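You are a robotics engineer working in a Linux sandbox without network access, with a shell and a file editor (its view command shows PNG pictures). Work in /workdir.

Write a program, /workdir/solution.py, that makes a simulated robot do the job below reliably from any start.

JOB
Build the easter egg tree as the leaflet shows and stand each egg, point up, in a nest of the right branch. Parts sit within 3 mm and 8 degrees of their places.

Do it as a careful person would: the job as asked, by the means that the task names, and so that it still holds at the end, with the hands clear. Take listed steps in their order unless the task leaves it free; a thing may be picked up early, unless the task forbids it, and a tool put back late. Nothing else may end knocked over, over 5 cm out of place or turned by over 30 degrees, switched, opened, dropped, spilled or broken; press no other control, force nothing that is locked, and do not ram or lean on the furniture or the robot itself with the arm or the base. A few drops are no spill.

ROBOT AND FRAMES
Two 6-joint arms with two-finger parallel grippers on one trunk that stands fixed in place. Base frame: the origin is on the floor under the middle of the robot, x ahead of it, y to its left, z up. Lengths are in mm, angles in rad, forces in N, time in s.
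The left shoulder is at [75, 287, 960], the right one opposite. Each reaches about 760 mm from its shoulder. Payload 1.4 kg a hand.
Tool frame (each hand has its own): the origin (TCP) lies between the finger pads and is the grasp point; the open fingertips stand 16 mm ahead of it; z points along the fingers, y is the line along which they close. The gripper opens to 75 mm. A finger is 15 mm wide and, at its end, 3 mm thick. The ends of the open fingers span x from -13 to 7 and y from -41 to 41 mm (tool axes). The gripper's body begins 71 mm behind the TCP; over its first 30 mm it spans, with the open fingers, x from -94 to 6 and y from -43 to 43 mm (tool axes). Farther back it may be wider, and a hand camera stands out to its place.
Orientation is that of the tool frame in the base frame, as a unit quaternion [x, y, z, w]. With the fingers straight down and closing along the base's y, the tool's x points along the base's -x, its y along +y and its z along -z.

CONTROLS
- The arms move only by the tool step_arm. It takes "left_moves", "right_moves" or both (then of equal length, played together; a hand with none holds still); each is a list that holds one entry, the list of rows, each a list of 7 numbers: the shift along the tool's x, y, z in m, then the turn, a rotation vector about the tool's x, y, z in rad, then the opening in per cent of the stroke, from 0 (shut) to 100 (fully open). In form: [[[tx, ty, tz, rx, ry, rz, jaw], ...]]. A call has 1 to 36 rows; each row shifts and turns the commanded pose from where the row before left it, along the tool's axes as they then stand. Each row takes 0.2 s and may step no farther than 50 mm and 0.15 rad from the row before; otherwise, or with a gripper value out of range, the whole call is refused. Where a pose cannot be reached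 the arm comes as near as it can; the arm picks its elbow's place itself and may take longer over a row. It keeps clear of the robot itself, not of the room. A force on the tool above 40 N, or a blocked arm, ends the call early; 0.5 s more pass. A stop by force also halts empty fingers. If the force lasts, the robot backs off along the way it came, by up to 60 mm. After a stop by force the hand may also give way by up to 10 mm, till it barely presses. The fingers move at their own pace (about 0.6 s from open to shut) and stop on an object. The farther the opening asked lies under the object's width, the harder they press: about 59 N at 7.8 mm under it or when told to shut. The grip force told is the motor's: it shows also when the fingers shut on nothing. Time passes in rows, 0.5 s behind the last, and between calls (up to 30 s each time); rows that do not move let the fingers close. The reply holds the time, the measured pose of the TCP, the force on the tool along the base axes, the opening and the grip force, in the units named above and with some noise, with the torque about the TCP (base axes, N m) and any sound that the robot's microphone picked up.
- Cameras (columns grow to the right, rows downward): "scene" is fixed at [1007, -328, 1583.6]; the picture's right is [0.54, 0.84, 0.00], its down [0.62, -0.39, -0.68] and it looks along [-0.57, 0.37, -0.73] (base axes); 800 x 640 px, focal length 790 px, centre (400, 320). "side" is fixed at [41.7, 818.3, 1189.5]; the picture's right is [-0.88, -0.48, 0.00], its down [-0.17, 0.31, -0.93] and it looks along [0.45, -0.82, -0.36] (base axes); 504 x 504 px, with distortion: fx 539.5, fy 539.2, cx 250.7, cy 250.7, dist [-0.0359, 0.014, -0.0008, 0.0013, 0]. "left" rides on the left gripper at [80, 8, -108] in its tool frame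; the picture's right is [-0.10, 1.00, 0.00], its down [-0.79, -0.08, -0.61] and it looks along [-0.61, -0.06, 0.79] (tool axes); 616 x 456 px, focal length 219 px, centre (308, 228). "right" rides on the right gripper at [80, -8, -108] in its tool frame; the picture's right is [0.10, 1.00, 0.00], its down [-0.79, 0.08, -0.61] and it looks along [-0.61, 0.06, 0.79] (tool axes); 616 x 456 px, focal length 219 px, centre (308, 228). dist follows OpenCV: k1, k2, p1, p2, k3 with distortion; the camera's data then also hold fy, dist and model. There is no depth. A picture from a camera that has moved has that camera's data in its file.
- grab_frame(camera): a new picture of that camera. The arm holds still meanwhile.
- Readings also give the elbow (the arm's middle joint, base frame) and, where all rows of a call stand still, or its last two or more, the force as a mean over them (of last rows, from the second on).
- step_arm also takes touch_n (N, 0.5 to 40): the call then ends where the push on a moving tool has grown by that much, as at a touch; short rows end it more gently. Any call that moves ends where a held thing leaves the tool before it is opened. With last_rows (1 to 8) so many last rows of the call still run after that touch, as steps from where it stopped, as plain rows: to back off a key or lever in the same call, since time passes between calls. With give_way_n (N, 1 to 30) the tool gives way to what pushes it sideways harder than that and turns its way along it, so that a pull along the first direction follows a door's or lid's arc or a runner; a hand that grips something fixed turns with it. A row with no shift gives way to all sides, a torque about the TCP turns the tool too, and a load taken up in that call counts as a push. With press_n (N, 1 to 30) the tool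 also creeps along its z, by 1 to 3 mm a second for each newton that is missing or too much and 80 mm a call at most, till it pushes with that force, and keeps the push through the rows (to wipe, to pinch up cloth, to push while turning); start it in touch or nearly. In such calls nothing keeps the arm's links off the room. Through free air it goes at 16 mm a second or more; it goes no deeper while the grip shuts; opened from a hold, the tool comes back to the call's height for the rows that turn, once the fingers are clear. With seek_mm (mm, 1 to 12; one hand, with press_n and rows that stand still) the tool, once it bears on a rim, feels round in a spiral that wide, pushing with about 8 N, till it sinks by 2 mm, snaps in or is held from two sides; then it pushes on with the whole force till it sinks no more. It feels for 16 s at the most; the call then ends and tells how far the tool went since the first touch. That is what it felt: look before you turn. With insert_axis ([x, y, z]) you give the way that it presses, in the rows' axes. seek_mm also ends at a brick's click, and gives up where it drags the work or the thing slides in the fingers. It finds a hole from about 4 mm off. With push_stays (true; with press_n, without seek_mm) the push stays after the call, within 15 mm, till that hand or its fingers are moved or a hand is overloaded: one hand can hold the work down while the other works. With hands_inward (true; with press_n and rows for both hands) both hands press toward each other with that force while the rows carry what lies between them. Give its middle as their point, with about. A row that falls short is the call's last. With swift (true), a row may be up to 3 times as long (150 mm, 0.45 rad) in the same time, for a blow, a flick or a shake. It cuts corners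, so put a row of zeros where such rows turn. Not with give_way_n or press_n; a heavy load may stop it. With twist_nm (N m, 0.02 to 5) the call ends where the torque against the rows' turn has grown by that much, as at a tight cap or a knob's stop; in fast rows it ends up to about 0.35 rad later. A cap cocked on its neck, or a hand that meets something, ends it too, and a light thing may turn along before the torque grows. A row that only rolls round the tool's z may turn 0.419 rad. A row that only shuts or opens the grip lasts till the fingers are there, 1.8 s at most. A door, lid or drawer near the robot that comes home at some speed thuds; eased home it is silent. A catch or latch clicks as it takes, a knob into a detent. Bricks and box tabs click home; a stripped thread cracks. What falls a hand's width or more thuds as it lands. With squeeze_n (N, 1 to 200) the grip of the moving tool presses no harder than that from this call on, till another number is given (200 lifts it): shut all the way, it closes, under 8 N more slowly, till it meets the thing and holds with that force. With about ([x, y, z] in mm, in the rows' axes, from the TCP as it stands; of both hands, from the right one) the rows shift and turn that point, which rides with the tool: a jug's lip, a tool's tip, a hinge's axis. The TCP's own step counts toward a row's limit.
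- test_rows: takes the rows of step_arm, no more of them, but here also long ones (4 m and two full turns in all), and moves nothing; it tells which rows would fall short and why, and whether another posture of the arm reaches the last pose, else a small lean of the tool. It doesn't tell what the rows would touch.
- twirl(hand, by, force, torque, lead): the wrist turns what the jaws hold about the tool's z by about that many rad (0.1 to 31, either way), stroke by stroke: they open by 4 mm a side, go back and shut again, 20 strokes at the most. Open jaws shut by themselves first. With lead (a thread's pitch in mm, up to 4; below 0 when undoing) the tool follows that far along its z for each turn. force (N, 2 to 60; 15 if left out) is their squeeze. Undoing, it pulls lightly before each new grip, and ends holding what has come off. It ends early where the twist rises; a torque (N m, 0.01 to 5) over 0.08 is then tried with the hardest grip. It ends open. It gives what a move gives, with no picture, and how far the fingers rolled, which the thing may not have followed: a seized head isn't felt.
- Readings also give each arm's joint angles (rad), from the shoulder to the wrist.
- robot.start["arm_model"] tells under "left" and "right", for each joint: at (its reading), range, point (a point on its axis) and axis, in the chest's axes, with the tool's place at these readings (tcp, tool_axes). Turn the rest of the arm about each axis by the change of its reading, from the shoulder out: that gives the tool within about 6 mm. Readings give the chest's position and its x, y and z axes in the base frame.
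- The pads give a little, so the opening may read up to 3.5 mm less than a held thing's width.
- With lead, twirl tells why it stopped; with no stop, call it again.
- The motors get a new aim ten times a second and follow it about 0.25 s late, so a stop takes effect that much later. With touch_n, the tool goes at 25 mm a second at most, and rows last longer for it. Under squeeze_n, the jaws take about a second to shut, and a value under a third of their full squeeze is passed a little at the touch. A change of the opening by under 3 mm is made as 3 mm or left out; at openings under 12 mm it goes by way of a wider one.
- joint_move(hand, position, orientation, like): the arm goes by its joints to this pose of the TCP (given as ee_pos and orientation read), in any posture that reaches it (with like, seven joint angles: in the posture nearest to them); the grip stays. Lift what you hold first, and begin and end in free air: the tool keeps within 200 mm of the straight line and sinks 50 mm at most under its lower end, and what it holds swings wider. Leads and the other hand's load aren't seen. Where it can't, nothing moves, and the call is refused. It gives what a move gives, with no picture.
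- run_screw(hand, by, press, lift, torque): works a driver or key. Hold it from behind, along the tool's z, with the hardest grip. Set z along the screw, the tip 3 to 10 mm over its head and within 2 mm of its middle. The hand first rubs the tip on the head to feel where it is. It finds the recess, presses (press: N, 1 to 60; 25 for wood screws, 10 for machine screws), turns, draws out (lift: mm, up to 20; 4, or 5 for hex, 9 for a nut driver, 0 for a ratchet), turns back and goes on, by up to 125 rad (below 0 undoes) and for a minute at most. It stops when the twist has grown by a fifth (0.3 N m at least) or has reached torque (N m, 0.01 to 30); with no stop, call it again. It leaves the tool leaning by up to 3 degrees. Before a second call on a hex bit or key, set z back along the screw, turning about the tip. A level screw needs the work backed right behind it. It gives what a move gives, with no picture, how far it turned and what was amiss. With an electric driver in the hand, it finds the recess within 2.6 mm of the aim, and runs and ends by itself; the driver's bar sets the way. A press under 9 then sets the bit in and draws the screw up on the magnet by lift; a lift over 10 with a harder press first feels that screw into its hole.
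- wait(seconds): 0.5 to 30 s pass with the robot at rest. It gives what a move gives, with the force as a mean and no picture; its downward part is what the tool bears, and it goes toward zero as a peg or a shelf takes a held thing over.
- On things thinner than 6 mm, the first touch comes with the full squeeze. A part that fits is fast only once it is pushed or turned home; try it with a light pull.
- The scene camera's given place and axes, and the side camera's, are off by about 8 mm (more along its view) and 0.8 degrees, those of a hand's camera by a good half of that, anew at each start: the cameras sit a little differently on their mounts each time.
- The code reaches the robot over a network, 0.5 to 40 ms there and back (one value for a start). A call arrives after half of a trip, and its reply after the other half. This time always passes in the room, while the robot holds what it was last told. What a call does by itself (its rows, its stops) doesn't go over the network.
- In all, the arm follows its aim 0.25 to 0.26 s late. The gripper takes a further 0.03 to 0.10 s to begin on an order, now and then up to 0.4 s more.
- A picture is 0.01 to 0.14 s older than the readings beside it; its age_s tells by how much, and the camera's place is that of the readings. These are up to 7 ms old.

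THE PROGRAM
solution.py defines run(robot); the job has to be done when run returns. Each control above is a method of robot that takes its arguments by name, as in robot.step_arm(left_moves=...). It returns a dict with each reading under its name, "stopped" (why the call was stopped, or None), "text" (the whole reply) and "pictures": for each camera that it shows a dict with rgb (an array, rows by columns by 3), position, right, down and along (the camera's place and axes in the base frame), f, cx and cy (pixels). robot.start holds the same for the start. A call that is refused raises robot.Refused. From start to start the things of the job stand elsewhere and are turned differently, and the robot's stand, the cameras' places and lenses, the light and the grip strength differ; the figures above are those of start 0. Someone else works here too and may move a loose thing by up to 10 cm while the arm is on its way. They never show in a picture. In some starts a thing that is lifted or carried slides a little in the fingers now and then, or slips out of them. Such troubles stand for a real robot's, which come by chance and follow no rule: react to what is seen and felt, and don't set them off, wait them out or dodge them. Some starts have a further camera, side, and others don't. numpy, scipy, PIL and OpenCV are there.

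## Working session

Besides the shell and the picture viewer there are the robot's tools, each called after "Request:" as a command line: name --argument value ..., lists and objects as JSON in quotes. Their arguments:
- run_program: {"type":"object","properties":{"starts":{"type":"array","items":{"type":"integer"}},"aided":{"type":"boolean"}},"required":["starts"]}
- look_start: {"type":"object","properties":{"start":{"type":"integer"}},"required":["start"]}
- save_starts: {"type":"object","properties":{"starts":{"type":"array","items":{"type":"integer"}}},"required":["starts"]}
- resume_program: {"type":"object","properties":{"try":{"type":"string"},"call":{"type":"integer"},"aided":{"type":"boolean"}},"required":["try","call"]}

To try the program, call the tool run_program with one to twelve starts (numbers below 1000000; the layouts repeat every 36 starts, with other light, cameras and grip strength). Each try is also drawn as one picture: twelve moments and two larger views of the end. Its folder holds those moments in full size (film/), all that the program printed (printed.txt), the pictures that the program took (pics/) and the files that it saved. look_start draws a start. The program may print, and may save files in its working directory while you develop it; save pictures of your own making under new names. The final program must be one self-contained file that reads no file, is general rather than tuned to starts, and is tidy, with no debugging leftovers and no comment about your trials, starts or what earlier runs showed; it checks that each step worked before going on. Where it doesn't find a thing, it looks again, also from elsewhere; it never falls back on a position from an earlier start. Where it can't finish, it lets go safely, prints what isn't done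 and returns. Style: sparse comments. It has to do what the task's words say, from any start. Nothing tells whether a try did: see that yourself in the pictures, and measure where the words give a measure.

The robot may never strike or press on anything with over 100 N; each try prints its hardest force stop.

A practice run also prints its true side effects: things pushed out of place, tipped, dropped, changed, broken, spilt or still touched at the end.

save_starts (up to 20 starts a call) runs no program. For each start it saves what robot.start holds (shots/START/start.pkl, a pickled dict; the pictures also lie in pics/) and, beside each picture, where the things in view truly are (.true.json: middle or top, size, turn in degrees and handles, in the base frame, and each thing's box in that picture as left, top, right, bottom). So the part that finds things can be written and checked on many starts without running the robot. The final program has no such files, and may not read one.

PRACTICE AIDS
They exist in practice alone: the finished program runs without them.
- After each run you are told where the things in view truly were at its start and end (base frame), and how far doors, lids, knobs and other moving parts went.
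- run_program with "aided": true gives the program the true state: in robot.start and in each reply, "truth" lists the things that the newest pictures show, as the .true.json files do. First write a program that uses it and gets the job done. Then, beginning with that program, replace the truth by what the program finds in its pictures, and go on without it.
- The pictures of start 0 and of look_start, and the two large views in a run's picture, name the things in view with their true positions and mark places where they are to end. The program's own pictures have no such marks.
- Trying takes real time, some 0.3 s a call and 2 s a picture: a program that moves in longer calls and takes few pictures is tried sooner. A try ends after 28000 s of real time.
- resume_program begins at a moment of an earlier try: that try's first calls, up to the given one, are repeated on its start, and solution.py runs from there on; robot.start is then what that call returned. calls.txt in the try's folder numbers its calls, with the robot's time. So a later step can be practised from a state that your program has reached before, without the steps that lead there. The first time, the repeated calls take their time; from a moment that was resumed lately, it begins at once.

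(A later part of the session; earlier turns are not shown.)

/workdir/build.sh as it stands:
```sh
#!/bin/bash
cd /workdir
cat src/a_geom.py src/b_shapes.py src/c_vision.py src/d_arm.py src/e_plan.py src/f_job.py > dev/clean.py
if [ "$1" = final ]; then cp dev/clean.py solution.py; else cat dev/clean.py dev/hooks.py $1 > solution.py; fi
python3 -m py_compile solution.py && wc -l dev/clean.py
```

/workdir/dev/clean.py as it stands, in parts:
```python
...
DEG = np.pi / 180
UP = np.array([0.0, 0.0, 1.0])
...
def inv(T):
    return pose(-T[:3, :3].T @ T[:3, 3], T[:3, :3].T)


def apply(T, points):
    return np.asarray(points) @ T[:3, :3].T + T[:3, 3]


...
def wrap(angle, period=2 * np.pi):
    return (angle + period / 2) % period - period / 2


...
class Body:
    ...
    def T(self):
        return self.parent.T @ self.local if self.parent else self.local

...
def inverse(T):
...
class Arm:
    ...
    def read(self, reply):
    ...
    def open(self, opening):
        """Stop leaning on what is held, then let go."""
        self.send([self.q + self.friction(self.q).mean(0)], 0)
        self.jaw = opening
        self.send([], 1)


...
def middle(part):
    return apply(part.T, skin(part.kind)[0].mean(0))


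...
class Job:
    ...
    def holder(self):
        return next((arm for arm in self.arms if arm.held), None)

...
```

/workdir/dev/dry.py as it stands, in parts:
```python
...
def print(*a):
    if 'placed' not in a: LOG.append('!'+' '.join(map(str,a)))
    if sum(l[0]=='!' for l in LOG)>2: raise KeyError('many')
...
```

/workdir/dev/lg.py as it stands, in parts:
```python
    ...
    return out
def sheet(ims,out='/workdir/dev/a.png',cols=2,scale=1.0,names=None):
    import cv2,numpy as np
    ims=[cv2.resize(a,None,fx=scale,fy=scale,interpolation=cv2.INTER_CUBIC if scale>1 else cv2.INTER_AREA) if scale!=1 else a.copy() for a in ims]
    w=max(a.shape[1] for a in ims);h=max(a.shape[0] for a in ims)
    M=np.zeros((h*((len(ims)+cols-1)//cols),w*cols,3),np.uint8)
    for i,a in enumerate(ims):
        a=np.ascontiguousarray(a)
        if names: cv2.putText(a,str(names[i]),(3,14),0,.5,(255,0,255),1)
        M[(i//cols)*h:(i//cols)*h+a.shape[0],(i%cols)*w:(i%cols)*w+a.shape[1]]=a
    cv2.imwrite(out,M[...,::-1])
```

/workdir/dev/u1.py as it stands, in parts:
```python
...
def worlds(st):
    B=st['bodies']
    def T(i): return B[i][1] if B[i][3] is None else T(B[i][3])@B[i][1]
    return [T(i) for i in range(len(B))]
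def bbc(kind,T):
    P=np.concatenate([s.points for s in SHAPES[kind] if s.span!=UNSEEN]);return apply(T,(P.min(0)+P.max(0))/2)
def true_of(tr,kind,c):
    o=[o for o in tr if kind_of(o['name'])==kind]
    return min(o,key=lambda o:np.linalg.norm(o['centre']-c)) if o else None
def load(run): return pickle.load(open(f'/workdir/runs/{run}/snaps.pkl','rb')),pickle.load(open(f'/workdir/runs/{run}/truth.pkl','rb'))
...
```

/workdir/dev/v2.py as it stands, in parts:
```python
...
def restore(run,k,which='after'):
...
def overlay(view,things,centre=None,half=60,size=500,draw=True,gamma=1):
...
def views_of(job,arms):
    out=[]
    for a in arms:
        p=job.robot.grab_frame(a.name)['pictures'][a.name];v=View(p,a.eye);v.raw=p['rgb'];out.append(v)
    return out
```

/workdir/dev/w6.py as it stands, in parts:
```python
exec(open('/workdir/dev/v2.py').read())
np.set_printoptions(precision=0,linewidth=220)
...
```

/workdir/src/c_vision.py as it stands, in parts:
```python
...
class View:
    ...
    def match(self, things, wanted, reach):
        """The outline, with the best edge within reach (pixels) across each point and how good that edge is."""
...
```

```bash
cd /workdir; export OMP_NUM_THREADS=1; sed -n '/^\[22 /,/^\[39 /p' runs/013_start79/log.txt | cut -c1-220; cat dev/lg.py | head -30; cat > dev/sh.py <<'E'
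# python3 dev/sh.py RUN WHAT HALF k k k...   overlays round the held part / a kind / whole (-)
exec(open('/workdir/dev/v2.py').read())
run,what,half=sys.argv[1],sys.argv[2],int(sys.argv[3]);ims=[]
if '_' not in run: run=sorted(glob.glob(f'/workdir/runs/*_start{run}'))[-1].split('/')[-1]
for k in map(int,sys.argv[4:]):
    job,arms=restore(run,k);h=job.holder()
    if what=='-': c=None
    elif what=='held': c=middle(h.held) if h else arms[0].hand.T[:3,3]
    elif what=='top': c=middle(job.tree[-1])+UP*20
    elif what=='tool': c=arms[0].hand.T[:3,3]
    else: c=np.array(what.split(','),float)
    for v in views_of(job,arms):
        a=overlay(v,job.things,c,half,int(os.environ.get('S',400)),draw=not os.environ.get('RAW'));cv2.putText(a,str(k),(4,16),0,.6,(255,255,255),2);ims.append(a)
n=int(os.environ.get('N',4))
while len(ims)%n and len(ims)>n: ims.append(ims[0]*0)
cv2.imwrite('/workdir/dev/a.png',np.vstack([np.hstack(ims[i:i+n]) for i in range(0,len(ims),n)])[...,::-1])
E
```

```text
[22 68s] look#8 r 1.6mm 0.4deg m0.69  0.3s
[22 68s] search 0.5s missing [] bi [  -7.8 -395.8    5.3] lean 98.9 hd 176.2
[22 68s] plan 1.0s trunk piece [385.8 -61.2 752. ] lean 0.0 hd 9.2 cost 1.3 left to peg [482.2  63.6 778. ] tilt -10 rough 0
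[23 75s] travel 0.3s left err [2.5 0.3 5. ]
[24 75s] look#9 l 18.0mm 1.3deg m0.43 tp:48/29 fo:101/58 tp:33/39 bi:80/36 1.2s
[24 75s] FORGET trunk piece [ 386.8 -122.7  752. ] lean 0.1 hd -1.4
[24 75s] search 0.4s missing ['trunk piece'] 
[24 75s]   spin trunk piece by -2.4 hd 3.9
[25 79s]   line l err [-0.1  2.9 -3.3] F [-4.5  6.5  1.4]
[26 79s] look#10 l 1.4mm 0.2deg m0.32 bo:54/48 tp:182/53 tp:51/39 be:29/45 1.0s
[26 79s] FORGET trunk piece [ 387.8 -184.2  752. ] lean 0.0 hd 0.0
[26 79s] search 0.3s missing ['trunk piece', 'trunk piece'] 
[27 83s]   hit l err [ 0.  -0.  -0.9]
[28 83s] look#11 l 0.3mm 0.0deg m0.38 bo:80/50 tp:183/45 be:31/52 1.2s
[28 83s] search 0.4s missing ['trunk piece', 'trunk piece'] 
[29 86s]   grip l (40,) 26.1 33.3
[30 86s] look#12 l 0.2mm 0.0deg m0.37 held [-0.3 -0.2  0. ] [ 0.1 -0.5 -0.6] bo:75/37 tp:121/28 ye:19/47 be:32/53 1.0s
[31 89s]   line l err [-0.3  0.5 -2.5] F [-0.4 -1.3 -2.9]
[33 98s] travel 0.3s left err [-2.2  0.2 -2.8]
[34 101s] watch 0.7s right True eye-target [-118.2 -221.3  119.3]
[36 101s] look#13 l 5.3mm 1.1deg m0.45 r 1.8mm 0.3deg m0.62 held [ 0.7 -0.   1.3] [0.3 0.2 0.2] tp:188/46 be:35/49 be:25/44 ha:203/54 0.7s
[36 101s]   wide trunk piece share 0.51 [-0.1 -5.   5.9] [0.7 0.1 0. ]
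[36 101s]   spin trunk piece by 0.1 hd 90.2
[36 101s] search 0.8s missing ['trunk piece', 'trunk piece'] 
[37 106s] travel 0.0s left err [1.1 0.5 0.1]
[39 106s] look#14 l 1.0mm 0.1deg m0.56 r 0.4mm 0.0deg m0.64 held [-0.1 -0.3 -0.2] [ 0.4  0.1 -0.1] tp:161/52 be:22/55 be:30/37 0.7s
import pickle,glob
def load(run):
    return pickle.load(open(glob.glob(f'/workdir/runs/{run}*/log.pkl')[0] if '/' not in run else run,'rb'))
def pics(L,tag=None):
    out=[]
    for r in L:
        for c,p in r.get('pictures',{}).items():
            if tag is None or r['tag'] in tag: out.append((r,c,p))
    return out
def sheet(ims,out='/workdir/dev/a.png',cols=2,scale=1.0,names=None):
    import cv2,numpy as np
    ims=[cv2.resize(a,None,fx=scale,fy=scale,interpolation=cv2.INTER_CUBIC if scale>1 else cv2.INTER_AREA) if scale!=1 else a.copy() for a in ims]
    w=max(a.shape[1] for a in ims);h=max(a.shape[0] for a in ims)
    M=np.zeros((h*((len(ims)+cols-1)//cols),w*cols,3),np.uint8)
    for i,a in enumerate(ims):
        a=np.ascontiguousarray(a)
        if names: cv2.putText(a,str(names[i]),(3,14),0,.5,(255,0,255),1)
        M[(i//cols)*h:(i//cols)*h+a.shape[0],(i%cols)*w:(i%cols)*w+a.shape[1]]=a
    cv2.imwrite(out,M[...,::-1])
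```

```bash
cd /workdir; export OMP_NUM_THREADS=1; S=520 N=3 python3 dev/sh.py 79 - 0 9 10 12; cp dev/a.png dev/b.png; S=390 python3 dev/sh.py 79 held 70 12 13 14; python3 -c "
import cv2,numpy as np
a=cv2.imread('dev/b.png');b=cv2.imread('dev/a.png')[:390];cv2.imwrite('dev/a.png',np.vstack([a,b]))"
```

```text
(no output)
```

View /workdir/dev/a.png

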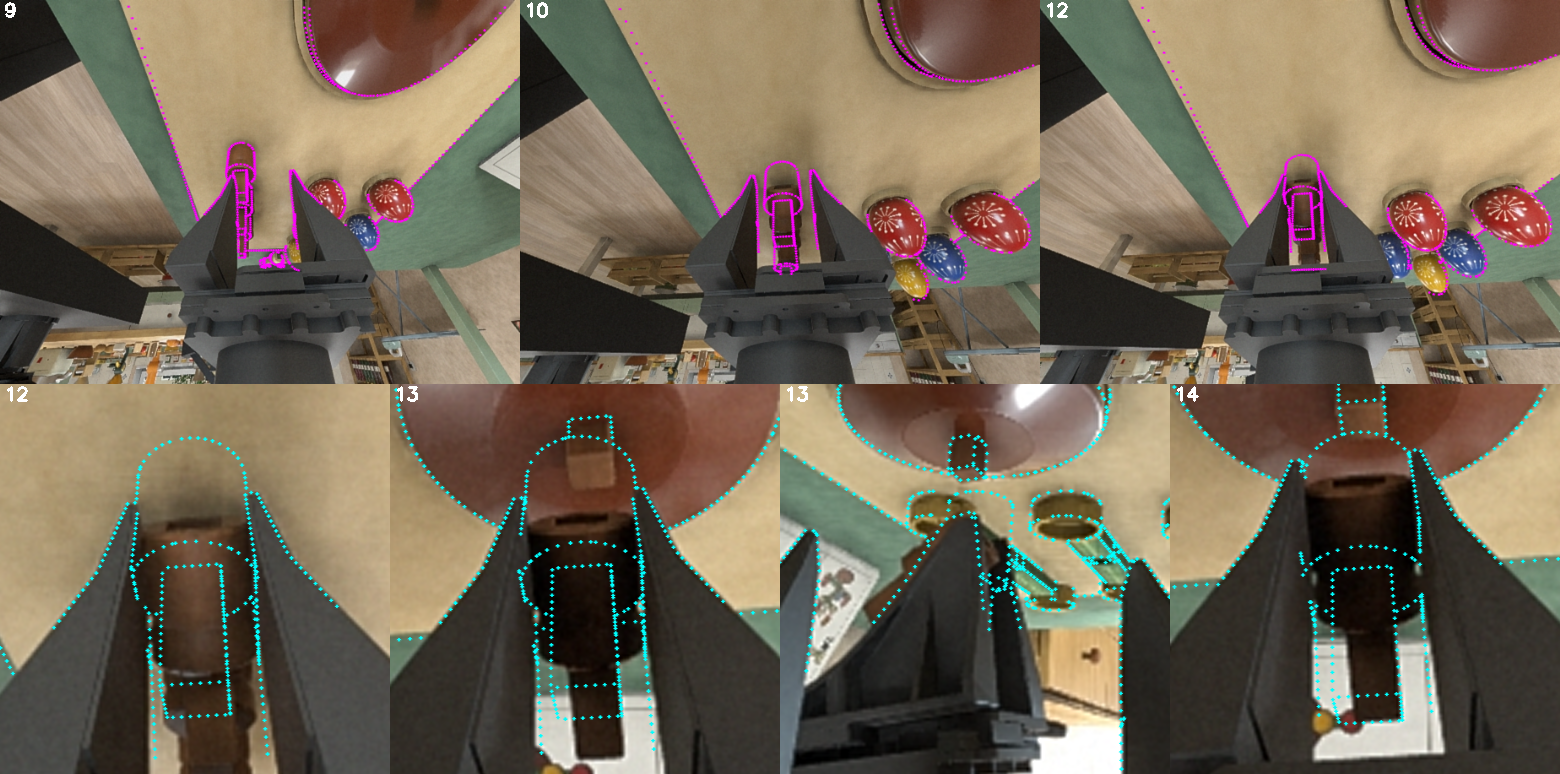

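```bash
cd /workdir; sed -n '/^\[29 /,/^\[250 /p' runs/013_start83/log.txt | grep -v 'hit \|search' | cut -c1-175 | awk 'NR<62 || NR>150' | head -120
```

```text
[29 96s] look#11 l 0.3mm 0.1deg m0.59  0.4s
[29 96s] PUT trunk piece on board [ 1.3 -0.9 -1.8] lean 0.5 hd 0.3 holds True | tree leans []
[29 96s] plan 0.5s trunk piece [416.6  88.2 766.1] lean 91.7 hd 104.7 cost 3.8 left to peg [483.2 170.  777.9] tilt 42 rough 0
[30 102s] travel 0.3s left err [-5.   0.6 -4.5]
[31 102s] look#12 l 1.8mm 0.3deg m0.64  0.4s
[31 102s]   spin trunk piece by 0.5 hd 105.5
[32 104s]   line l err [-2.3 -0.  -0.4] F [-3.7  1.3  3.1]
[33 104s] look#13 l 0.5mm 0.0deg m0.65 fo:155/58 re:17/59 0.5s
[34 106s]   grip l (40,) 25.2 33.0
[35 106s] look#14 l 0.1mm 0.1deg m0.63 held [-0.1  0.5  0.4] [ 0.8  0.7 -0.1] bi:52/60 0.4s
[36 108s]   line l err [ 0.4 -0.1  1.7] F [-0.3 -0.5 -5.5]
[37 115s] travel 0.4s left err [-0.8 -2.3 -3.1]
[38 120s] watch 0.9s right True eye-target [   8.3 -263.2  181.5]
[40 120s] look#15 l 1.5mm 0.3deg m0.79 r 8.2mm 0.7deg m0.57 held [ 0.8  0.7 -0.5] [ 1.2 -1.6  1.6] be:16/19 tp:224/78 0.8s
[40 120s]   spin trunk piece by -5.7 hd -2.4
[41 122s]   line l err [-0.8 -2.6  0.3] F [-4.3  3.7  1.7]
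[43 122s] look#16 l 1.1mm 0.2deg m0.85 r 0.4mm 0.1deg m0.60 held [-0.1 -0.   0. ] [ 0.5 -0.2  0.7] tp:208/65 0.7s
[44 125s]   miss 1.06 h 4.7 [-0.65, -1.08]
[45 127s]   miss 0.59 h 5.0 [-0.15, -0.59]
[47 127s] look#17 l 0.3mm 0.1deg m0.84 r 0.3mm 0.1deg m0.59 held [-0.   0.1  0.1] [ 0.3 -0.1  0.2] tp:210/62 0.6s
[47 127s]   miss 0.37 h 4.8 [-0.06, -0.38]
[48 129s]   dip l moved [-1.3  0.7 -4.7] F [-3.3  2.1  3.3]
[48 129s]   miss 0.66 h 0.1 [-0.16, -0.66]
[49 131s]   line l err [ 0.2 -1.   6.8] F [-1.4 -3.6  6.2]
[49 131s]   miss 0.44 h -0.0 [0.26, -0.43]
[50 132s]   line l err [-0.1 -1.2  6.5] F [-1.5 -3.7  7.7]
[50 132s]   miss 0.48 h -0.2 [0.17, -0.48]
[51 133s]   line l err [-3.2  0.5 -3.5] F [ 3.6 -5.1 -2.6]
[53 133s] look#18 l 0.4mm 0.0deg m0.87 r 0.2mm 0.0deg m0.59 held [0.8 0.8 1. ] [ 1.4 -1.8  2.3] tp:209/79 0.7s
[53 133s]   spin trunk piece by 0.9 hd 4.9
[53 133s]   spin peg by -3.1 hd -1.4
[54 136s]   miss 2.16 h 2.4 [-2.18, -0.64]
[55 138s]   miss 1.22 h 3.1 [0.9, -1.24]
[56 140s]   miss 0.57 h 3.3 [-0.12, -0.57]
[58 140s] look#19 l 0.3mm 0.1deg m0.84 r 0.2mm 0.0deg m0.59 held [0.  0.1 0.1] [0.  0.1 0.6] tp:214/75 0.7s
[58 140s]   miss 0.03 h 3.5 [-0.03, -0.0]
[59 143s]   dip l moved [-1.2  0.6 -4.3] F [-1.9  1.3  3.8]
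[59 143s]   miss 0.32 h -0.8 [-0.04, -0.32]
[60 144s]   line l err [-0.3 -0.3  5.8] F [-1.  -3.9  6.4]
[60 144s]   miss 0.33 h -0.9 [0.34, 0.27]
[61 145s]   line l err [-0.6 -0.7  5.5] F [-1.1 -5.3  6.9]
[61 145s]   miss 0.26 h -1.2 [0.26, -0.14]
[62 147s]   line l err [ 2.5 -1.1  0. ] F [ 0.7  0.  -3.6]
[64 147s] look#20 l 0.3mm 0.1deg m0.86 r 0.1mm 0.0deg m0.57 held [ 0.2 -0.  -0.9] [-0.1 -0.2  1.4] tp:215/80 0.7s
[64 147s]   spin trunk piece by -1.0 hd -1.3
[64 147s]   spin peg by 6.1 hd 4.6
[65 150s]   miss 0.79 h 3.7 [0.83, -0.43]
[66 152s]   miss 0.20 h 4.5 [0.18, -0.18]
[68 152s] look#21 l 0.5mm 0.0deg m0.86 r 0.1mm 0.0deg m0.57 held [0. 0. 0.] [-0.  -0.2  0.6] tp:199/87 0.8s
[68 152s]   miss 0.33 h 4.6 [0.19, 0.35]
[69 154s]   dip l moved [-1.3  0.8 -5.1] F [-1.8  0.9  4.3]
[69 154s]   miss 0.31 h -0.6 [0.3, 0.03]
[70 156s]   line l err [0.3 1.2 6.4] F [-0.4 -3.9  6. ]
[70 156s]   miss 1.74 h -0.4 [0.74, 1.81]
[71 157s]   line l err [-0.1  0.3  6.2] F [-2.  -3.   6.3]
[71 157s]   miss 0.80 h -0.6 [0.52, 0.85]
[72 158s]   line l err [-0.7 -0.1  0.2] F [-1.1 -1.  -3.1]
[74 158s] look#22 l 0.6mm 0.1deg m0.85 r 0.1mm 0.0deg m0.59 held [ 0.1 -0.1 -0. ] [-0.1 -0.2  0.3] tp:206/84 0.7s
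[74 158s]   spin trunk piece by 0.0 hd 5.1
[74 158s]   spin peg by 2.8 hd 7.6
[75 161s]   miss 0.43 h 3.5 [-0.43, -0.04]
[146 242s]   miss 4.16 h -7.2 [4.37, -1.56]
[148 242s] look#39 l 0.8mm 0.1deg m0.85 r 0.0mm 0.0deg m0.60 held [-0.3  0.   0.8] [ 0.1  0.4 -0.4] tp:219/73 0.9s
[148 242s]   miss 3.62 h -5.8 [3.86, -1.78]
[149 245s]   line l err [-0.2  0.1  3.5] F [-4.6  3.2  3. ]
[151 245s] look#40 l 0.3mm 0.0deg m0.89 r 0.0mm 0.0deg m0.48 held [ 0.1 -0.1 -0.1] [-0.  -0.1  0.2] tp:218/76 1.0s
[152 247s]   line l err [ 0.2 -0.3  4.4] F [-5.2  4.3  3.9]
[154 247s] look#41 l 0.2mm 0.0deg m0.88 r 0.0mm 0.0deg m0.52 held [-0.   0.   0.1] [-0.   0.   0.2] tp:218/77 0.8s
[155 249s]   line l err [ 0.5 -0.8  5.6] F [-1.9 -3.7  7.8]
[157 249s] look#42 l 0.3mm 0.1deg m0.88 r 0.0mm 0.0deg m0.46 held [-0.2  0.1  0.1] [0.1 0.5 0.1] tp:224/78 0.7s
[159 251s]   open l (35.0,) 35.0
[160 253s]   line l err [ 0.5 -0.2 -0.5] F [-0.5  0.1 -2.7]
[162 253s] look#43 l 0.9mm 0.1deg m0.80 r 0.1mm 0.0deg m0.56 re:70/59 1.0s
[162 253s] PUT trunk piece on peg [ 0.5 -0.8  0.1] lean 0.1 hd 0.8 holds True | tree leans []
[162 253s] plan 0.1s long branch [555.9 397.4 752.1] lean 0.1 hd 91.8 cost 0.4 left to trunk piece [483.3 170.  811.8] tilt -10 rough 0
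[163 263s] travel 3.0s left err [ 6.6  6.1 -6.1]
[164 263s] look#44 l 2.5mm 0.4deg m0.81 fo:32/12 0.4s
[165 265s]   line l err [ 3.1  0.8 -2.9] F [-3.8 -0.1  4.5]
[166 265s] look#45 l 0.3mm 0.1deg m0.85  0.4s
[168 268s] look#46 l 1.1mm 0.1deg m0.84  0.5s
[170 270s] look#47 l 0.3mm 0.0deg m0.84 fo:17/24 0.4s
[172 273s] look#48 l 1.2mm 0.1deg m0.84  0.4s
[174 277s]   grip l (40,) 24.0 36.9
[175 277s] look#49 l 0.5mm 0.1deg m0.82 held [ 0.2 -0.2  0. ] [ 0.  -0.1 -0.2]  0.4s
[176 279s]   line l err [3.3 0.9 3.1] F [ 7.5  1.4 -3.3]
[178 288s] travel 0.8s left err [-4.6  5.4 -6.1]
[179 293s] watch 0.8s right True eye-target [-225.6 -139.8  183.9]
[181 293s] look#50 l 1.2mm 0.1deg m0.71 r 6.2mm 0.6deg m0.66 held [-0.  -0.   0.8] [ 0.2  0.1 -0. ] lb:475/88 re:30/47 0.7s
[182 295s]   line l err [ 5.6 -2.2 -5.4] F [-0.1  0.5  1.4]
[184 295s] look#51 l 0.8mm 0.2deg m0.73 r 0.8mm 0.1deg m0.70 held [ 0. -0.  0.] [ 0.1 -0.   0.1] lb:483/89 re:26/50 0.8s
[185 298s]   miss 9.00 h 2.0 [9.19, -1.58]
[186 300s]   miss 7.45 h 1.6 [7.76, -3.07]
[187 302s]   miss 5.65 h 2.5 [5.96, -3.15]
[188 304s]   miss 6.76 h 4.3 [7.08, -3.18]
[189 306s]   miss 5.15 h 3.3 [5.42, -2.66]
[191 306s] look#52 l 1.1mm 0.2deg m0.72 r 0.6mm 0.0deg m0.52 held [-0.   0.1 -0.6] [ 0.3 -0.4 -0. ] mb:39/49 lb:481/80 re:26/50 1.0s
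[191 306s]   miss 5.29 h 2.0 [5.61, -3.28]
[192 309s]   miss 4.50 h 0.7 [4.73, -2.31]
[193 311s]   miss 8.71 h 3.0 [8.9, -1.64]
[194 313s]   miss 8.89 h 4.9 [9.09, -1.74]
[195 315s]   miss 6.95 h 3.9 [7.11, -1.42]
[196 317s]   miss 6.39 h 3.4 [6.74, -3.51]
[198 317s] look#53 l 0.4mm 0.0deg m0.65 r 0.3mm 0.0deg m0.68 held [-0.   0.  -0.4] [0.2 0.1 0.1] ye:41/51 mb:39/49 re:33/55 lb:482/72 tp:26/23 be:32/47 bi:49/43 be:25/52 re:26
[198 317s]   miss 6.65 h 2.8 [7.0, -3.52]
[199 320s]   miss 5.38 h 3.4 [5.62, -2.43]
[200 322s]   miss 7.18 h 5.3 [7.44, -2.53]
[201 324s]   miss 6.36 h 3.9 [6.57, -2.12]
[202 326s]   miss 5.18 h 1.5 [5.35, -1.7]
[203 327s]   line l err [ 0.2 -0.6 -0.9] F [ 3.3 -1.1 -2.1]
[205 327s] look#54 l 0.4mm 0.1deg m0.71 r 0.3mm 0.0deg m0.64 held [-0.1  0.3 -0.7] [1.8 0.1 0. ] ye:46/48 mb:39/33 lb:483/76 tp:26/35 be:32/50 bi:48/25 be:25/44 re:30/23 1.3s
[205 327s]   spin trunk piece by 2.7 hd 10.5
[206 331s]   miss 7.72 h 3.7 [8.49, -4.97]
[207 333s]   miss 9.42 h 3.1 [9.73, -1.57]
[208 334s]   miss 7.79 h 4.4 [8.28, -2.92]
[209 336s]   miss 6.84 h 4.3 [7.29, -2.77]
[210 338s]   miss 6.90 h 4.4 [7.16, -1.38]
[212 338s] look#55 l 0.2mm 0.1deg m0.69 r 0.2mm 0.0deg m0.61 held [-0.   0.2 -0.4] [ 0.2 -0.  -0.1] ye:36/53 mb:39/46 lb:478/68 tp:26/23 be:33/45 bi:48/27 be:25/40 re:26/42 1.
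[212 338s]   miss 7.08 h 3.9 [7.33, -1.51]
[213 342s]   miss 6.65 h 4.4 [7.01, -2.31]
[214 344s]   miss 6.17 h 4.8 [6.49, -2.12]
```

```bash
cd /workdir; cat dev/u1.py | head -40; head -c 600 runs/013_start83/calls.txt
```

```text
# estimates against truth: held part relative to top of stack
import sys,pickle
exec(open('/workdir/dev/clean.py').read())
np.set_printoptions(precision=1,suppress=True,linewidth=200)
def kind_of(n): return n.replace(' easter','').replace('pale work ','').replace('egg tree ','').replace('wooden ','')
def worlds(st):
    B=st['bodies']
    def T(i): return B[i][1] if B[i][3] is None else T(B[i][3])@B[i][1]
    return [T(i) for i in range(len(B))]
def bbc(kind,T):
    P=np.concatenate([s.points for s in SHAPES[kind] if s.span!=UNSEEN]);return apply(T,(P.min(0)+P.max(0))/2)
def true_of(tr,kind,c):
    o=[o for o in tr if kind_of(o['name'])==kind]
    return min(o,key=lambda o:np.linalg.norm(o['centre']-c)) if o else None
def load(run): return pickle.load(open(f'/workdir/runs/{run}/snaps.pkl','rb')),pickle.load(open(f'/workdir/runs/{run}/truth.pkl','rb'))
if __name__=='__main__':
    SN,TR=load(sys.argv[1]);a,b=map(int,sys.argv[2:4])
    for k in range(a,min(b,len(SN))):
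        st=SN[k]['after'];W=worlds(st);B=st['bodies'];tr=(TR.get(st['pic']) or [])+(TR.get(st['pic']-1) or [] if len(SN[k]['arms'])==2 else [])
        h=next((x['held'] for x in st['arms'] if x['held'] is not None),None)
        if h is None or not st['tree']: continue
        top=[i for i in st['tree'] if B[i][0] in ('foot','trunk piece')][-1]
        ch,ct=bbc(B[h][0],W[h]),bbc(B[top][0],W[top]);th,tt=true_of(tr,B[h][0],ch),true_of(tr,B[top][0],ct)
        if not th or not tt: continue
        print(k,B[h][0][:6],'est rel',ch-ct,'true rel',np.array(th['centre'])-tt['centre'],'| base err',ct-tt['centre'],'| yaw est %.1f %.1f true %.0f %.0f'%(heading(W[h])/DEG,heading(W[top])/DEG,th['yaw'],tt['yaw']),'lean %.1f %.1f true %s %s'%(lean(W[h])/DEG,lean(W[top])/DEG,th['tilt'],tt['tilt']))
1 3.2 s step_arm
2 5.2 s step_arm
3 5.2 s grab_frame
4 5.3 s grab_frame
5 33.0 s step_arm
6 33.1 s grab_frame
7 39.0 s step_arm
8 39.1 s grab_frame
9 73.6 s step_arm
10 73.7 s grab_frame
11 76.1 s step_arm
12 76.2 s grab_frame
13 78.4 s step_arm
14 78.5 s grab_frame
15 80.7 s step_arm
16 80.7 s grab_frame
17 82.9 s step_arm
18 83.0 s grab_frame
19 85.1 s step_arm
20 88.3 s step_arm
21 88.4 s grab_frame
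22 90.3 s step_arm
23 90.3 s grab_frame
24 91.8 s step_arm
25 91.8 s grab_frame
26 93.0 s step_arm
27 94.4 s step_arm
28 95.8 s step_arm
29 95.8 s grab_frame
30 101.5 s step_arm
31 101.6 s grab_
```

```bash
cd /workdir; export OMP_NUM_THREADS=1; ./build.sh >/dev/null; python3 dev/u1.py 013_start83 15 42 | cut -c1-170 | awk 'NR%2'; cat > dev/w9.py <<'E'
exec(open('/workdir/dev/v2.py').read())
np.set_printoptions(precision=3)
run=sys.argv[1]
for k in map(int,sys.argv[2:]):
    job,arms=restore(run,k);a=arms[0]
    print(k,a.name,'q',a.q,'cmd-q',inverse(inv(a.foot)@a.command)-a.q,'\n   read',np.array(a.reply[a.name+'_joint angles']),'\n lag',a.lag[0],a.lag[1],'\n bias',a.bias[:12])
E
python3 dev/w9.py 013_start83 51 53
```

```text
15 trunk  est rel [-1.8 -1.8 75. ] true rel [-2. -2. 70.] | base err [-7.   9.4 -4.4] | yaw est 3.2 1.9 true 90 -90 lean 1.6 0.1 true 2 0
17 trunk  est rel [ 1.3 -1.5 61.1] true rel [ 1. -2. 56.] | base err [-7.1  9.2 -4.4] | yaw est 1.9 1.9 true 95 -90 lean 0.6 0.2 true 4 0
19 trunk  est rel [ 1.1 -0.6 59.9] true rel [ 1. -1. 53.] | base err [-7.2  9.2 -4.4] | yaw est -0.7 1.9 true 89 -90 lean 0.1 0.2 true 1 0
21 trunk  est rel [ 2.2  0.6 60.9] true rel [ 3.  1. 55.] | base err [-7.2  9.2 -4.5] | yaw est 5.3 1.9 true 94 -90 lean 0.2 0.2 true 0 0
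23 trunk  est rel [-0.3 -1.1 60. ] true rel [ 0. -1. 54.] | base err [-7.1  9.3 -4.5] | yaw est 7.4 1.9 true 96 -90 lean 0.2 0.2 true 0 0
25 trunk  est rel [-0.2 -3.  68.6] true rel [ 0. -3. 63.] | base err [-7.1  9.4 -4.5] | yaw est 7.0 1.9 true 96 -90 lean 0.3 0.2 true 0 0
27 trunk  est rel [ 2.3 -1.9 61.1] true rel [ 3. -2. 55.] | base err [-7.1  9.5 -4.5] | yaw est 7.0 1.9 true 93 -90 lean 0.1 0.2 true 1 0
29 trunk  est rel [-0.6  0.8 57.5] true rel [ 0.  1. 52.] | base err [-7.   9.6 -4.5] | yaw est 7.7 1.9 true 95 -90 lean 0.3 0.2 true 2 0
31 trunk  est rel [ 2.8  1.2 59.3] true rel [ 3.  2. 53.] | base err [-7.9  9.8 -4.5] | yaw est 7.4 1.9 true 92 -90 lean 0.2 0.2 true 2 0
33 trunk  est rel [ 3.4  0.7 60.3] true rel [ 3.  1. 54.] | base err [-7.8  9.7 -4.5] | yaw est 7.4 1.9 true 91 -90 lean 0.2 0.2 true 1 0
35 trunk  est rel [ 0.1 -1.7 70.5] true rel [ 0. -1. 63.] | base err [-7.7  9.8 -4.5] | yaw est 6.0 1.9 true 91 -90 lean 0.4 0.2 true 1 0
37 trunk  est rel [-1.3 -0.  60.3] true rel [-1.  0. 53.] | base err [-7.7  9.9 -4.5] | yaw est 6.8 1.9 true 91 -90 lean 0.1 0.2 true 1 0
39 trunk  est rel [-0.9  0.1 50.5] true rel [-1.  1. 42.] | base err [-7.7 10.  -4.5] | yaw est 6.5 1.9 true 91 -90 lean 0.9 0.2 true 1 0
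41 trunk  est rel [-0.2  0.  44.4] true rel [ 0.  0. 36.] | base err [-7.8 10.1 -4.5] | yaw est 7.1 1.9 true 91 -90 lean 0.2 0.2 true 0 0
51 left q [-0.354  0.733  1.244  1.034  0.148  1.188] cmd-q [-0.002  0.025  0.003 -0.013  0.012  0.013] 
   read [ 0.354  0.733  0.     1.244  1.033  1.422 -1.187] 
 lag [-0.009 -0.034 -0.027 -0.053 -0.011 -0.014] [0.01  0.034 0.007 0.021 0.019 0.018] 
 bias [ 0.024 -0.003  0.015  0.018  0.022 -0.032  0.     0.002 -0.001  0.01   0.008  0.   ]
53 left q [-0.357  0.721  1.267  1.005  0.146  1.183] cmd-q [ 0.002 -0.005 -0.009  0.016  0.003  0.003] 
   read [ 0.356  0.721  0.     1.267  1.005  1.424 -1.182] 
 lag [-0.009 -0.034 -0.027 -0.053 -0.012 -0.014] [0.01  0.024 0.013 0.021 0.019 0.018] 
 bias [ 0.021 -0.003  0.019  0.014  0.021 -0.031  0.     0.002 -0.     0.009  0.008  0.   ]
```

```bash
cd /workdir; grep -l seek_mm src_v*/* dev/*.py runs/*/solution.py | head -5; for s in 86 99; do echo == $s; grep -E 'PUT|FORGET|>>|REPLY|plan|grip' runs/013_start$s/log.txt | cut -c1-150 | head -24; done; echo == 92;  grep -E 'PUT|FORGET|>>|REPLY|plan|grip' runs/013_start92/log.txt | cut -c1-150 | tail -32
```

```text
dev/b1.py
dev/res.py
runs/007_start0/solution.py
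runs/010_start27/solution.py
== 86
[8 42s] plan 0.4s trunk piece [ 584.1 -128.8  752. ] lean 0.0 hd 33.0 cost 1.1 right to peg [540.  -37.4 778. ] tilt -20 rough 0
[20 62s]   grip r (40,) 26.1 36.3
[22 64s] >> the trunk piece is held awkwardly
[31 73s] PUT trunk piece on board [-1.6 -1.2 -0. ] lean 0.0 hd 118.9 holds True | tree leans []
[31 73s] plan 0.4s trunk piece [ 562.3 -150.4  752. ] lean 0.0 hd 119.0 cost 0.9 right to peg [540.8 -38.6 777.9] tilt -20 rough 0
[36 81s]   grip r (40,) 26.1 36.7
[94 149s] PUT trunk piece on peg [ 0.4 -0.1 -0.3] lean 0.6 hd 91.3 holds True | tree leans []
[94 149s] plan 0.3s long branch [620.6 186.3 752.1] lean 0.2 hd 89.6 cost 8.6 left to board [403.3  70.4 752.1] tilt -20 rough 1
[101 161s] REPLY step_arm stopped in row 5 (left hand): the force on the tool passed its limit at 40 N (the readings are from after the stop); the com
[103 162s] >> the left arm stopped: stopped in row 5 (left hand): the force on the tool passed its limit at 40 N (the readings are from after the stop
[103 162s] plan 0.3s long branch [620.9 187.3 752.1] lean 0.1 hd 89.7 cost 9.0 left to board [403.3  70.4 752.1] tilt -35 rough 1
[105 165s] FORGET middle branch [541.5 186.4 752. ] lean 0.1 hd 90.2
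[107 169s] FORGET long branch [620.  183.5 752.1] lean 0.1 hd 90.7
[107 169s] FORGET short branch [461.1 185.8 751.9] lean 0.1 hd 89.3
[107 169s] >> the long branch is not where it was
[111 182s] plan 0.1s long branch [613.3 179.5 752. ] lean 0.0 hd 94.8 cost 6.1 left to trunk piece [541.1 -37.8 811.7] tilt -50 rough 0
[116 194s] REPLY step_arm stopped in row 7 (left hand): the force on the tool passed its limit at 40 N (the readings are from after the stop); the com
[118 196s] >> the left arm stopped: stopped in row 7 (left hand): the force on the tool passed its limit at 40 N (the readings are from after the stop
[118 196s] plan 0.3s long branch [613.2 181.  752. ] lean 0.1 hd 94.6 cost 9.8 left to board [403.3  70.4 752. ] tilt -35 rough 1
[131 223s]   grip l (40,) 44.5 36.2
[141 235s] PUT long branch on board [ 2.3 -0.4  0. ] lean 0.0 hd 0.3 holds True | tree leans [0.4]
[141 235s] plan 0.0s long branch [403.7  72.7 752. ] lean 0.0 hd 90.5 cost 2.1 left to trunk piece [541.  -39.5 811.8] tilt -40 rough 0
[148 246s]   grip l (40,) 24.2 33.3
[275 464s] >> the long branch has turned in the fingers
== 99
[8 41s] FORGET short branch [259.8 376.7 752. ] lean 0.0 hd 32.3
[12 52s] FORGET short branch [266.3 380.4 752. ] lean 0.0 hd 31.9
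[14 56s] plan 0.9s trunk piece [242.7 111.  752. ] lean 0.1 hd 18.9 cost 1.9 left to peg [400.4 162.8 778. ] tilt 20 rough 0
[19 65s]   grip l (40,) 26.9 36.7
[200 325s] >> the trunk piece does not go on to the peg
[430 702s] >> the trunk piece does not go on to the peg
[447 740s] FORGET trunk piece [490.3 214.7 752. ] lean 0.0 hd 30.2
[447 740s] PUT trunk piece on board [  2.8  -1.  -13.1] lean 0.0 hd 30.6 holds False | tree leans []
[447 740s] plan 0.8s trunk piece [507.8 216.9 752. ] lean 0.0 hd 35.1 cost 0.5 left to peg [404.8 164.5 777.8] tilt 0 rough 0
[449 746s] FORGET trunk piece [508.  217.6 752. ] lean 0.0 hd 33.7
[449 746s] FORGET long branch [488.3 388.1 752. ] lean 0.1 hd 89.5
[449 746s] >> the trunk piece is not where it was
[451 754s] plan 0.9s trunk piece [528.2 219.  752. ] lean 0.0 hd 30.2 cost 0.5 left to peg [405.  164.5 777.8] tilt 0 rough 0
[457 765s] FORGET trunk piece [528.5 217.7 752. ] lean 0.0 hd -13.1
[457 765s] >> the trunk piece is not where it was
[457 765s] plan 0.9s trunk piece [528.  202.2 752. ] lean 0.0 hd 16.2 cost 0.6 left to peg [405.2 164.  777.8] tilt -10 rough 0
[463 777s] FORGET trunk piece [528.2 202.  752. ] lean 0.0 hd 18.0
[463 777s] >> the trunk piece is not where it was
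[465 784s] plan 0.8s trunk piece [524.1 202.9 752. ] lean 0.0 hd -48.2 cost 0.6 left to peg [405.3 165.  777.8] tilt 0 rough 0
[466 789s] REPLY step_arm stopped in row 15 (left hand): the force on the tool passed its limit at 40 N (the readings are from after the stop); the co
[468 791s] >> the left arm stopped: stopped in row 15 (left hand): the force on the tool passed its limit at 40 N (the readings are from after the sto
[468 791s] plan 0.6s trunk piece [524.1 202.9 752. ] lean 0.0 hd -48.2 cost 0.6 left to peg [405.3 165.  777.8] tilt 0 rough 0
[476 800s] FORGET trunk piece [525.5 205.7 752. ] lean 0.0 hd -65.6
[476 800s] >> the trunk piece is not where it was
== 92
[261 423s]   grip l (40,) 15.4 34.2
[288 457s] PUT bird on trunk piece [0.6 0.4 0.3] lean 2.0 hd 0.3 holds True | tree leans [0.2 0.2 0.3 0.3 0.2 0.2]
[288 457s] plan 2.3s red egg [539.6 -68.8 752. ] lean 0.0 hd 0.7 cost 6.2 left to long branch [540.1 215.1 817.4] tilt -55 rough 0
[298 482s]   grip l (20,) 40.5 17.2
[320 521s] PUT red egg on long branch [ 0.4 -0.6 -1.2] lean 5.0 hd 0.0 holds True | tree leans [2.3 3.8 3.4 3.3 4.1 5.4 5.6]
[320 521s] plan 2.6s red egg [619.4 -69.  752. ] lean 0.0 hd -3.3 cost 1.6 right to long branch [541.4  -3.8 825. ] tilt -35 rough 0
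[329 542s]   grip r (20,) 40.5 18.3
[353 577s] PUT red egg on long branch [-0.4 -1.2 -1.1] lean 1.6 hd 0.6 holds True | tree leans [1.9 1.6 1.6 0.8 1.  0.7 1.6 1.6]
[353 577s] plan 11.0s blue egg [ 540.7 -144.2  752. ] lean 0.0 hd 1.4 cost 18.1 right to middle branch [454.3 109.1 865.3] tilt -30 rough 0
[364 606s]   grip r (20,) 39.8 17.7
[390 644s] PUT blue egg on middle branch [ 0.5  0.2 -0.8] lean 17.0 hd 5.0 holds True | tree leans [ 2.2  1.8  3.4 11.  10.8 10.  12.6  1.8  1.8]
[390 644s] plan 1.3s blue egg [448.6 105.8 847.9] lean 17.0 hd -174.5 cost 4.1 left to middle branch [616.  107.8 880.9] tilt -50 rough 0
[393 661s] FORGET bird [533.1 105.7 918.9] lean 4.5 hd -0.9
[393 661s] >> the blue egg is turned otherwise than it seemed
[395 667s] plan 9.2s blue egg [458.2 102.8 859.1] lean 33.8 hd -179.3 cost 1.1 left to middle branch [618.1 106.7 870.5] tilt -35 rough 0
[399 687s] >> the blue egg is turned otherwise than it seemed
[399 687s] plan 8.2s blue egg [459.2 100.6 855.6] lean 37.7 hd 173.6 cost 1.3 left to middle branch [619.1 105.2 871.3] tilt -35 rough 0
[402 709s] >> the blue egg is turned otherwise than it seemed
[402 709s] plan 1.5s blue egg [462.8 121.1 875.8] lean 92.7 hd 165.9 cost 3.7 left to middle branch [618.2 104.7 871.9] tilt -48 rough 0
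[407 726s] >> the blue egg is turned otherwise than it seemed
[407 726s] plan 0.8s blue egg [457.9 105.5 859.2] lean 52.5 hd 151.8 cost 1.9 left to middle branch [619.1 103.2 872.2] tilt -35 rough 0
[409 731s] FORGET red egg [535.2  -6.6 812.7] lean 4.8 hd 87.7
[416 747s]   grip l (20,) 40.2 20.3
[467 854s] >> the blue egg does not go down into the nest
[468 854s] >> there is no place to put the blue egg down
[512 935s] >> the blue egg does not go down into the nest
[513 935s] >> there is no place to put the blue egg down
[522 951s] >> the left arm cannot reach
[523 951s] >> there is no place to put the blue egg down
[538 977s] >> the blue egg has turned in the fingers
[538 977s] >> Not done: the blue egg is not in its place. Not on the tree: red egg, blue egg, blue egg, yellow egg, yellow egg, bird
[538 977s] >> there is no place to put the blue egg down
```

```bash
cd /workdir; export OMP_NUM_THREADS=1; cat > dev/x1.py <<'E'
# per insertion: dips, time, estimate errors at the look before each dip
exec(open('/workdir/dev/u1.py').read().split("if __name__")[0])
import re,glob
for r in sorted(glob.glob('/workdir/runs/%s_*'%sys.argv[1])):
    run=r.split('/')[-1];SN,TR=load(run);k=None;cur=[];t0=0;out=[]
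    for l in open(r+'/log.txt'):
        m=re.match(r'\[(\d+) (\d+)s\] +(\S+)',l)
        if not m: continue
        t=int(m[2])
        if m[3].startswith('look#'): k=int(m[3][5:])
        if m[3]=='grip': t0=t;cur=[]
        if m[3]=='dip':
            st=SN[k]['after'];W=worlds(st);B=st['bodies'];tr=(TR.get(st['pic']) or [])+(TR.get(st['pic']-1) or [])
            h=next(x['held'] for x in st['arms'] if x['held'] is not None);top=[i for i in st['tree'] if B[i][0] in ('peg','trunk piece')][-1]
            kt='foot' if B[top][0]=='peg' else B[top][0]
            ch,ct=bbc(B[h][0],W[h]),(apply(W[top],UP*21) if kt=='foot' else bbc(kt,W[top]));th,tt=true_of(tr,B[h][0],ch),true_of(tr,kt,ct)
            if not th or not tt: cur.append('?');continue
            e=(ch-ct)-(np.array(th['centre'])-tt['centre'])
            cur.append('(%.1f %.1f %.1f y%d t%d)'%(*e,wrap((th['yaw']-tt['yaw'])*DEG,np.pi/2)/DEG,th['tilt']))
        if m[3]=='PUT' and cur or 'not go on' in l:
            out.append('  %s %ds n%d %s'%(l.split()[3][:5] if m[3]=='PUT' else 'FAIL',t-t0,len(cur),' '.join(cur[:3]+cur[3:][-1:])));cur=[];t0=t
    print(run[-7:],'; '.join(o.split('(')[0].strip() for o in out))
    for o in out:
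        if ' n1 ' not in o: print('     ',o)
E
python3 dev/x1.py 013
```

```text
start72 trunk 28s n1; long 41s n1; trunk 40s n1; middl 53s n1; trunk 42s n1; short 51s n1; bird 35s n1
start73 trunk 29s n1; long 36s n1; trunk 36s n1; middl 53s n1; trunk 46s n1; short 55s n1; bird 41s n1
start74 trunk 27s n1; long 39s n1; trunk 40s n1; middl 44s n1; trunk 45s n1; short 34s n1; bird 37s n1
start76 trunk 73s n2; long 50s n1; trunk 72s n1; middl 68s n1; trunk 38s n1
        trunk 73s n2 (2.3 4.1 -0.5 y1 t2) (2.9 5.0 0.0 y1 t1)
start79 trunk 74s n1; trunk 144s n5; long 41s n1; trunk 58s n2; middl 61s n1
        trunk 144s n5 (-0.8 -0.6 1.5 y-5 t3) (0.8 -0.1 1.1 y-3 t1) (0.9 0.5 0.3 y-8 t1) (2.0 1.2 -0.7 y0 t1)
        trunk 58s n2 (-0.6 -0.1 0.7 y8 t0) (0.0 -0.8 -0.1 y4 t1)
start81 trunk 29s n1; long 40s n1; trunk 101s n4; middl 41s n1; trunk 56s n1; short 61s n1; bird 40s n1
        trunk 101s n4 (-1.5 -1.6 0.6 y-2 t0) (-0.6 -0.8 0.3 y3 t1) (-0.5 -0.7 0.4 y-2 t0) (-1.3 -0.6 0.7 y-1 t0)
start83 trunk 147s n8; long 106s n1; FAIL 290s n10
        trunk 147s n8 (0.3 0.2 0.8 y4 t4) (0.1 0.0 2.5 y0 t1) (-0.6 -0.8 1.6 y4 t0) (0.5 -0.5 3.1 y1 t1)
        FAIL 290s n10 (-0.7 3.2 7.1 y27 t174) (-0.7 3.7 5.5 y-2 t171) (-3.3 3.7 6.8 y31 t170) (2.4 -4.7 11.6 y-16 t170)
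start86 trunk 68s n2; long 257s n5
        trunk 68s n2 (1.2 1.4 -1.1 y-4 t5) (1.8 1.2 -2.0 y-6 t4)
        long 257s n5 (1.6 0.8 0.4 y0 t1) (3.2 2.5 3.9 y28 t0) (3.0 4.0 7.6 y28 t1) (5.3 1.5 11.6 y23 t1)
start87 trunk 32s n1; long 44s n1; trunk 35s n1; middl 28s n1; trunk 35s n1; short 41s n1; bird 32s n1
start89 trunk 35s n1; long 32s n1; trunk 27s n1; middl 45s n1; trunk 41s n1; short 45s n1; bird 48s n1
start92 trunk 32s n1; long 33s n1; trunk 27s n1; middl 35s n1; trunk 39s n1; short 46s n1; bird 34s n1
start99 FAIL 260s n10; FAIL 377s n5
        FAIL 260s n10 (0.1 0.8 -0.2 y0 t1) (-0.3 1.0 1.4 y29 t1) (-0.4 0.7 0.7 y-9 t0) (-2.0 -1.8 3.5 y24 t0)
        FAIL 377s n5 (-1.2 -1.8 1.8 y33 t0) (-1.7 -1.5 2.9 y22 t1) (-1.8 -1.8 3.9 y29 t0) (-3.1 -2.6 7.0 y25 t1)
```

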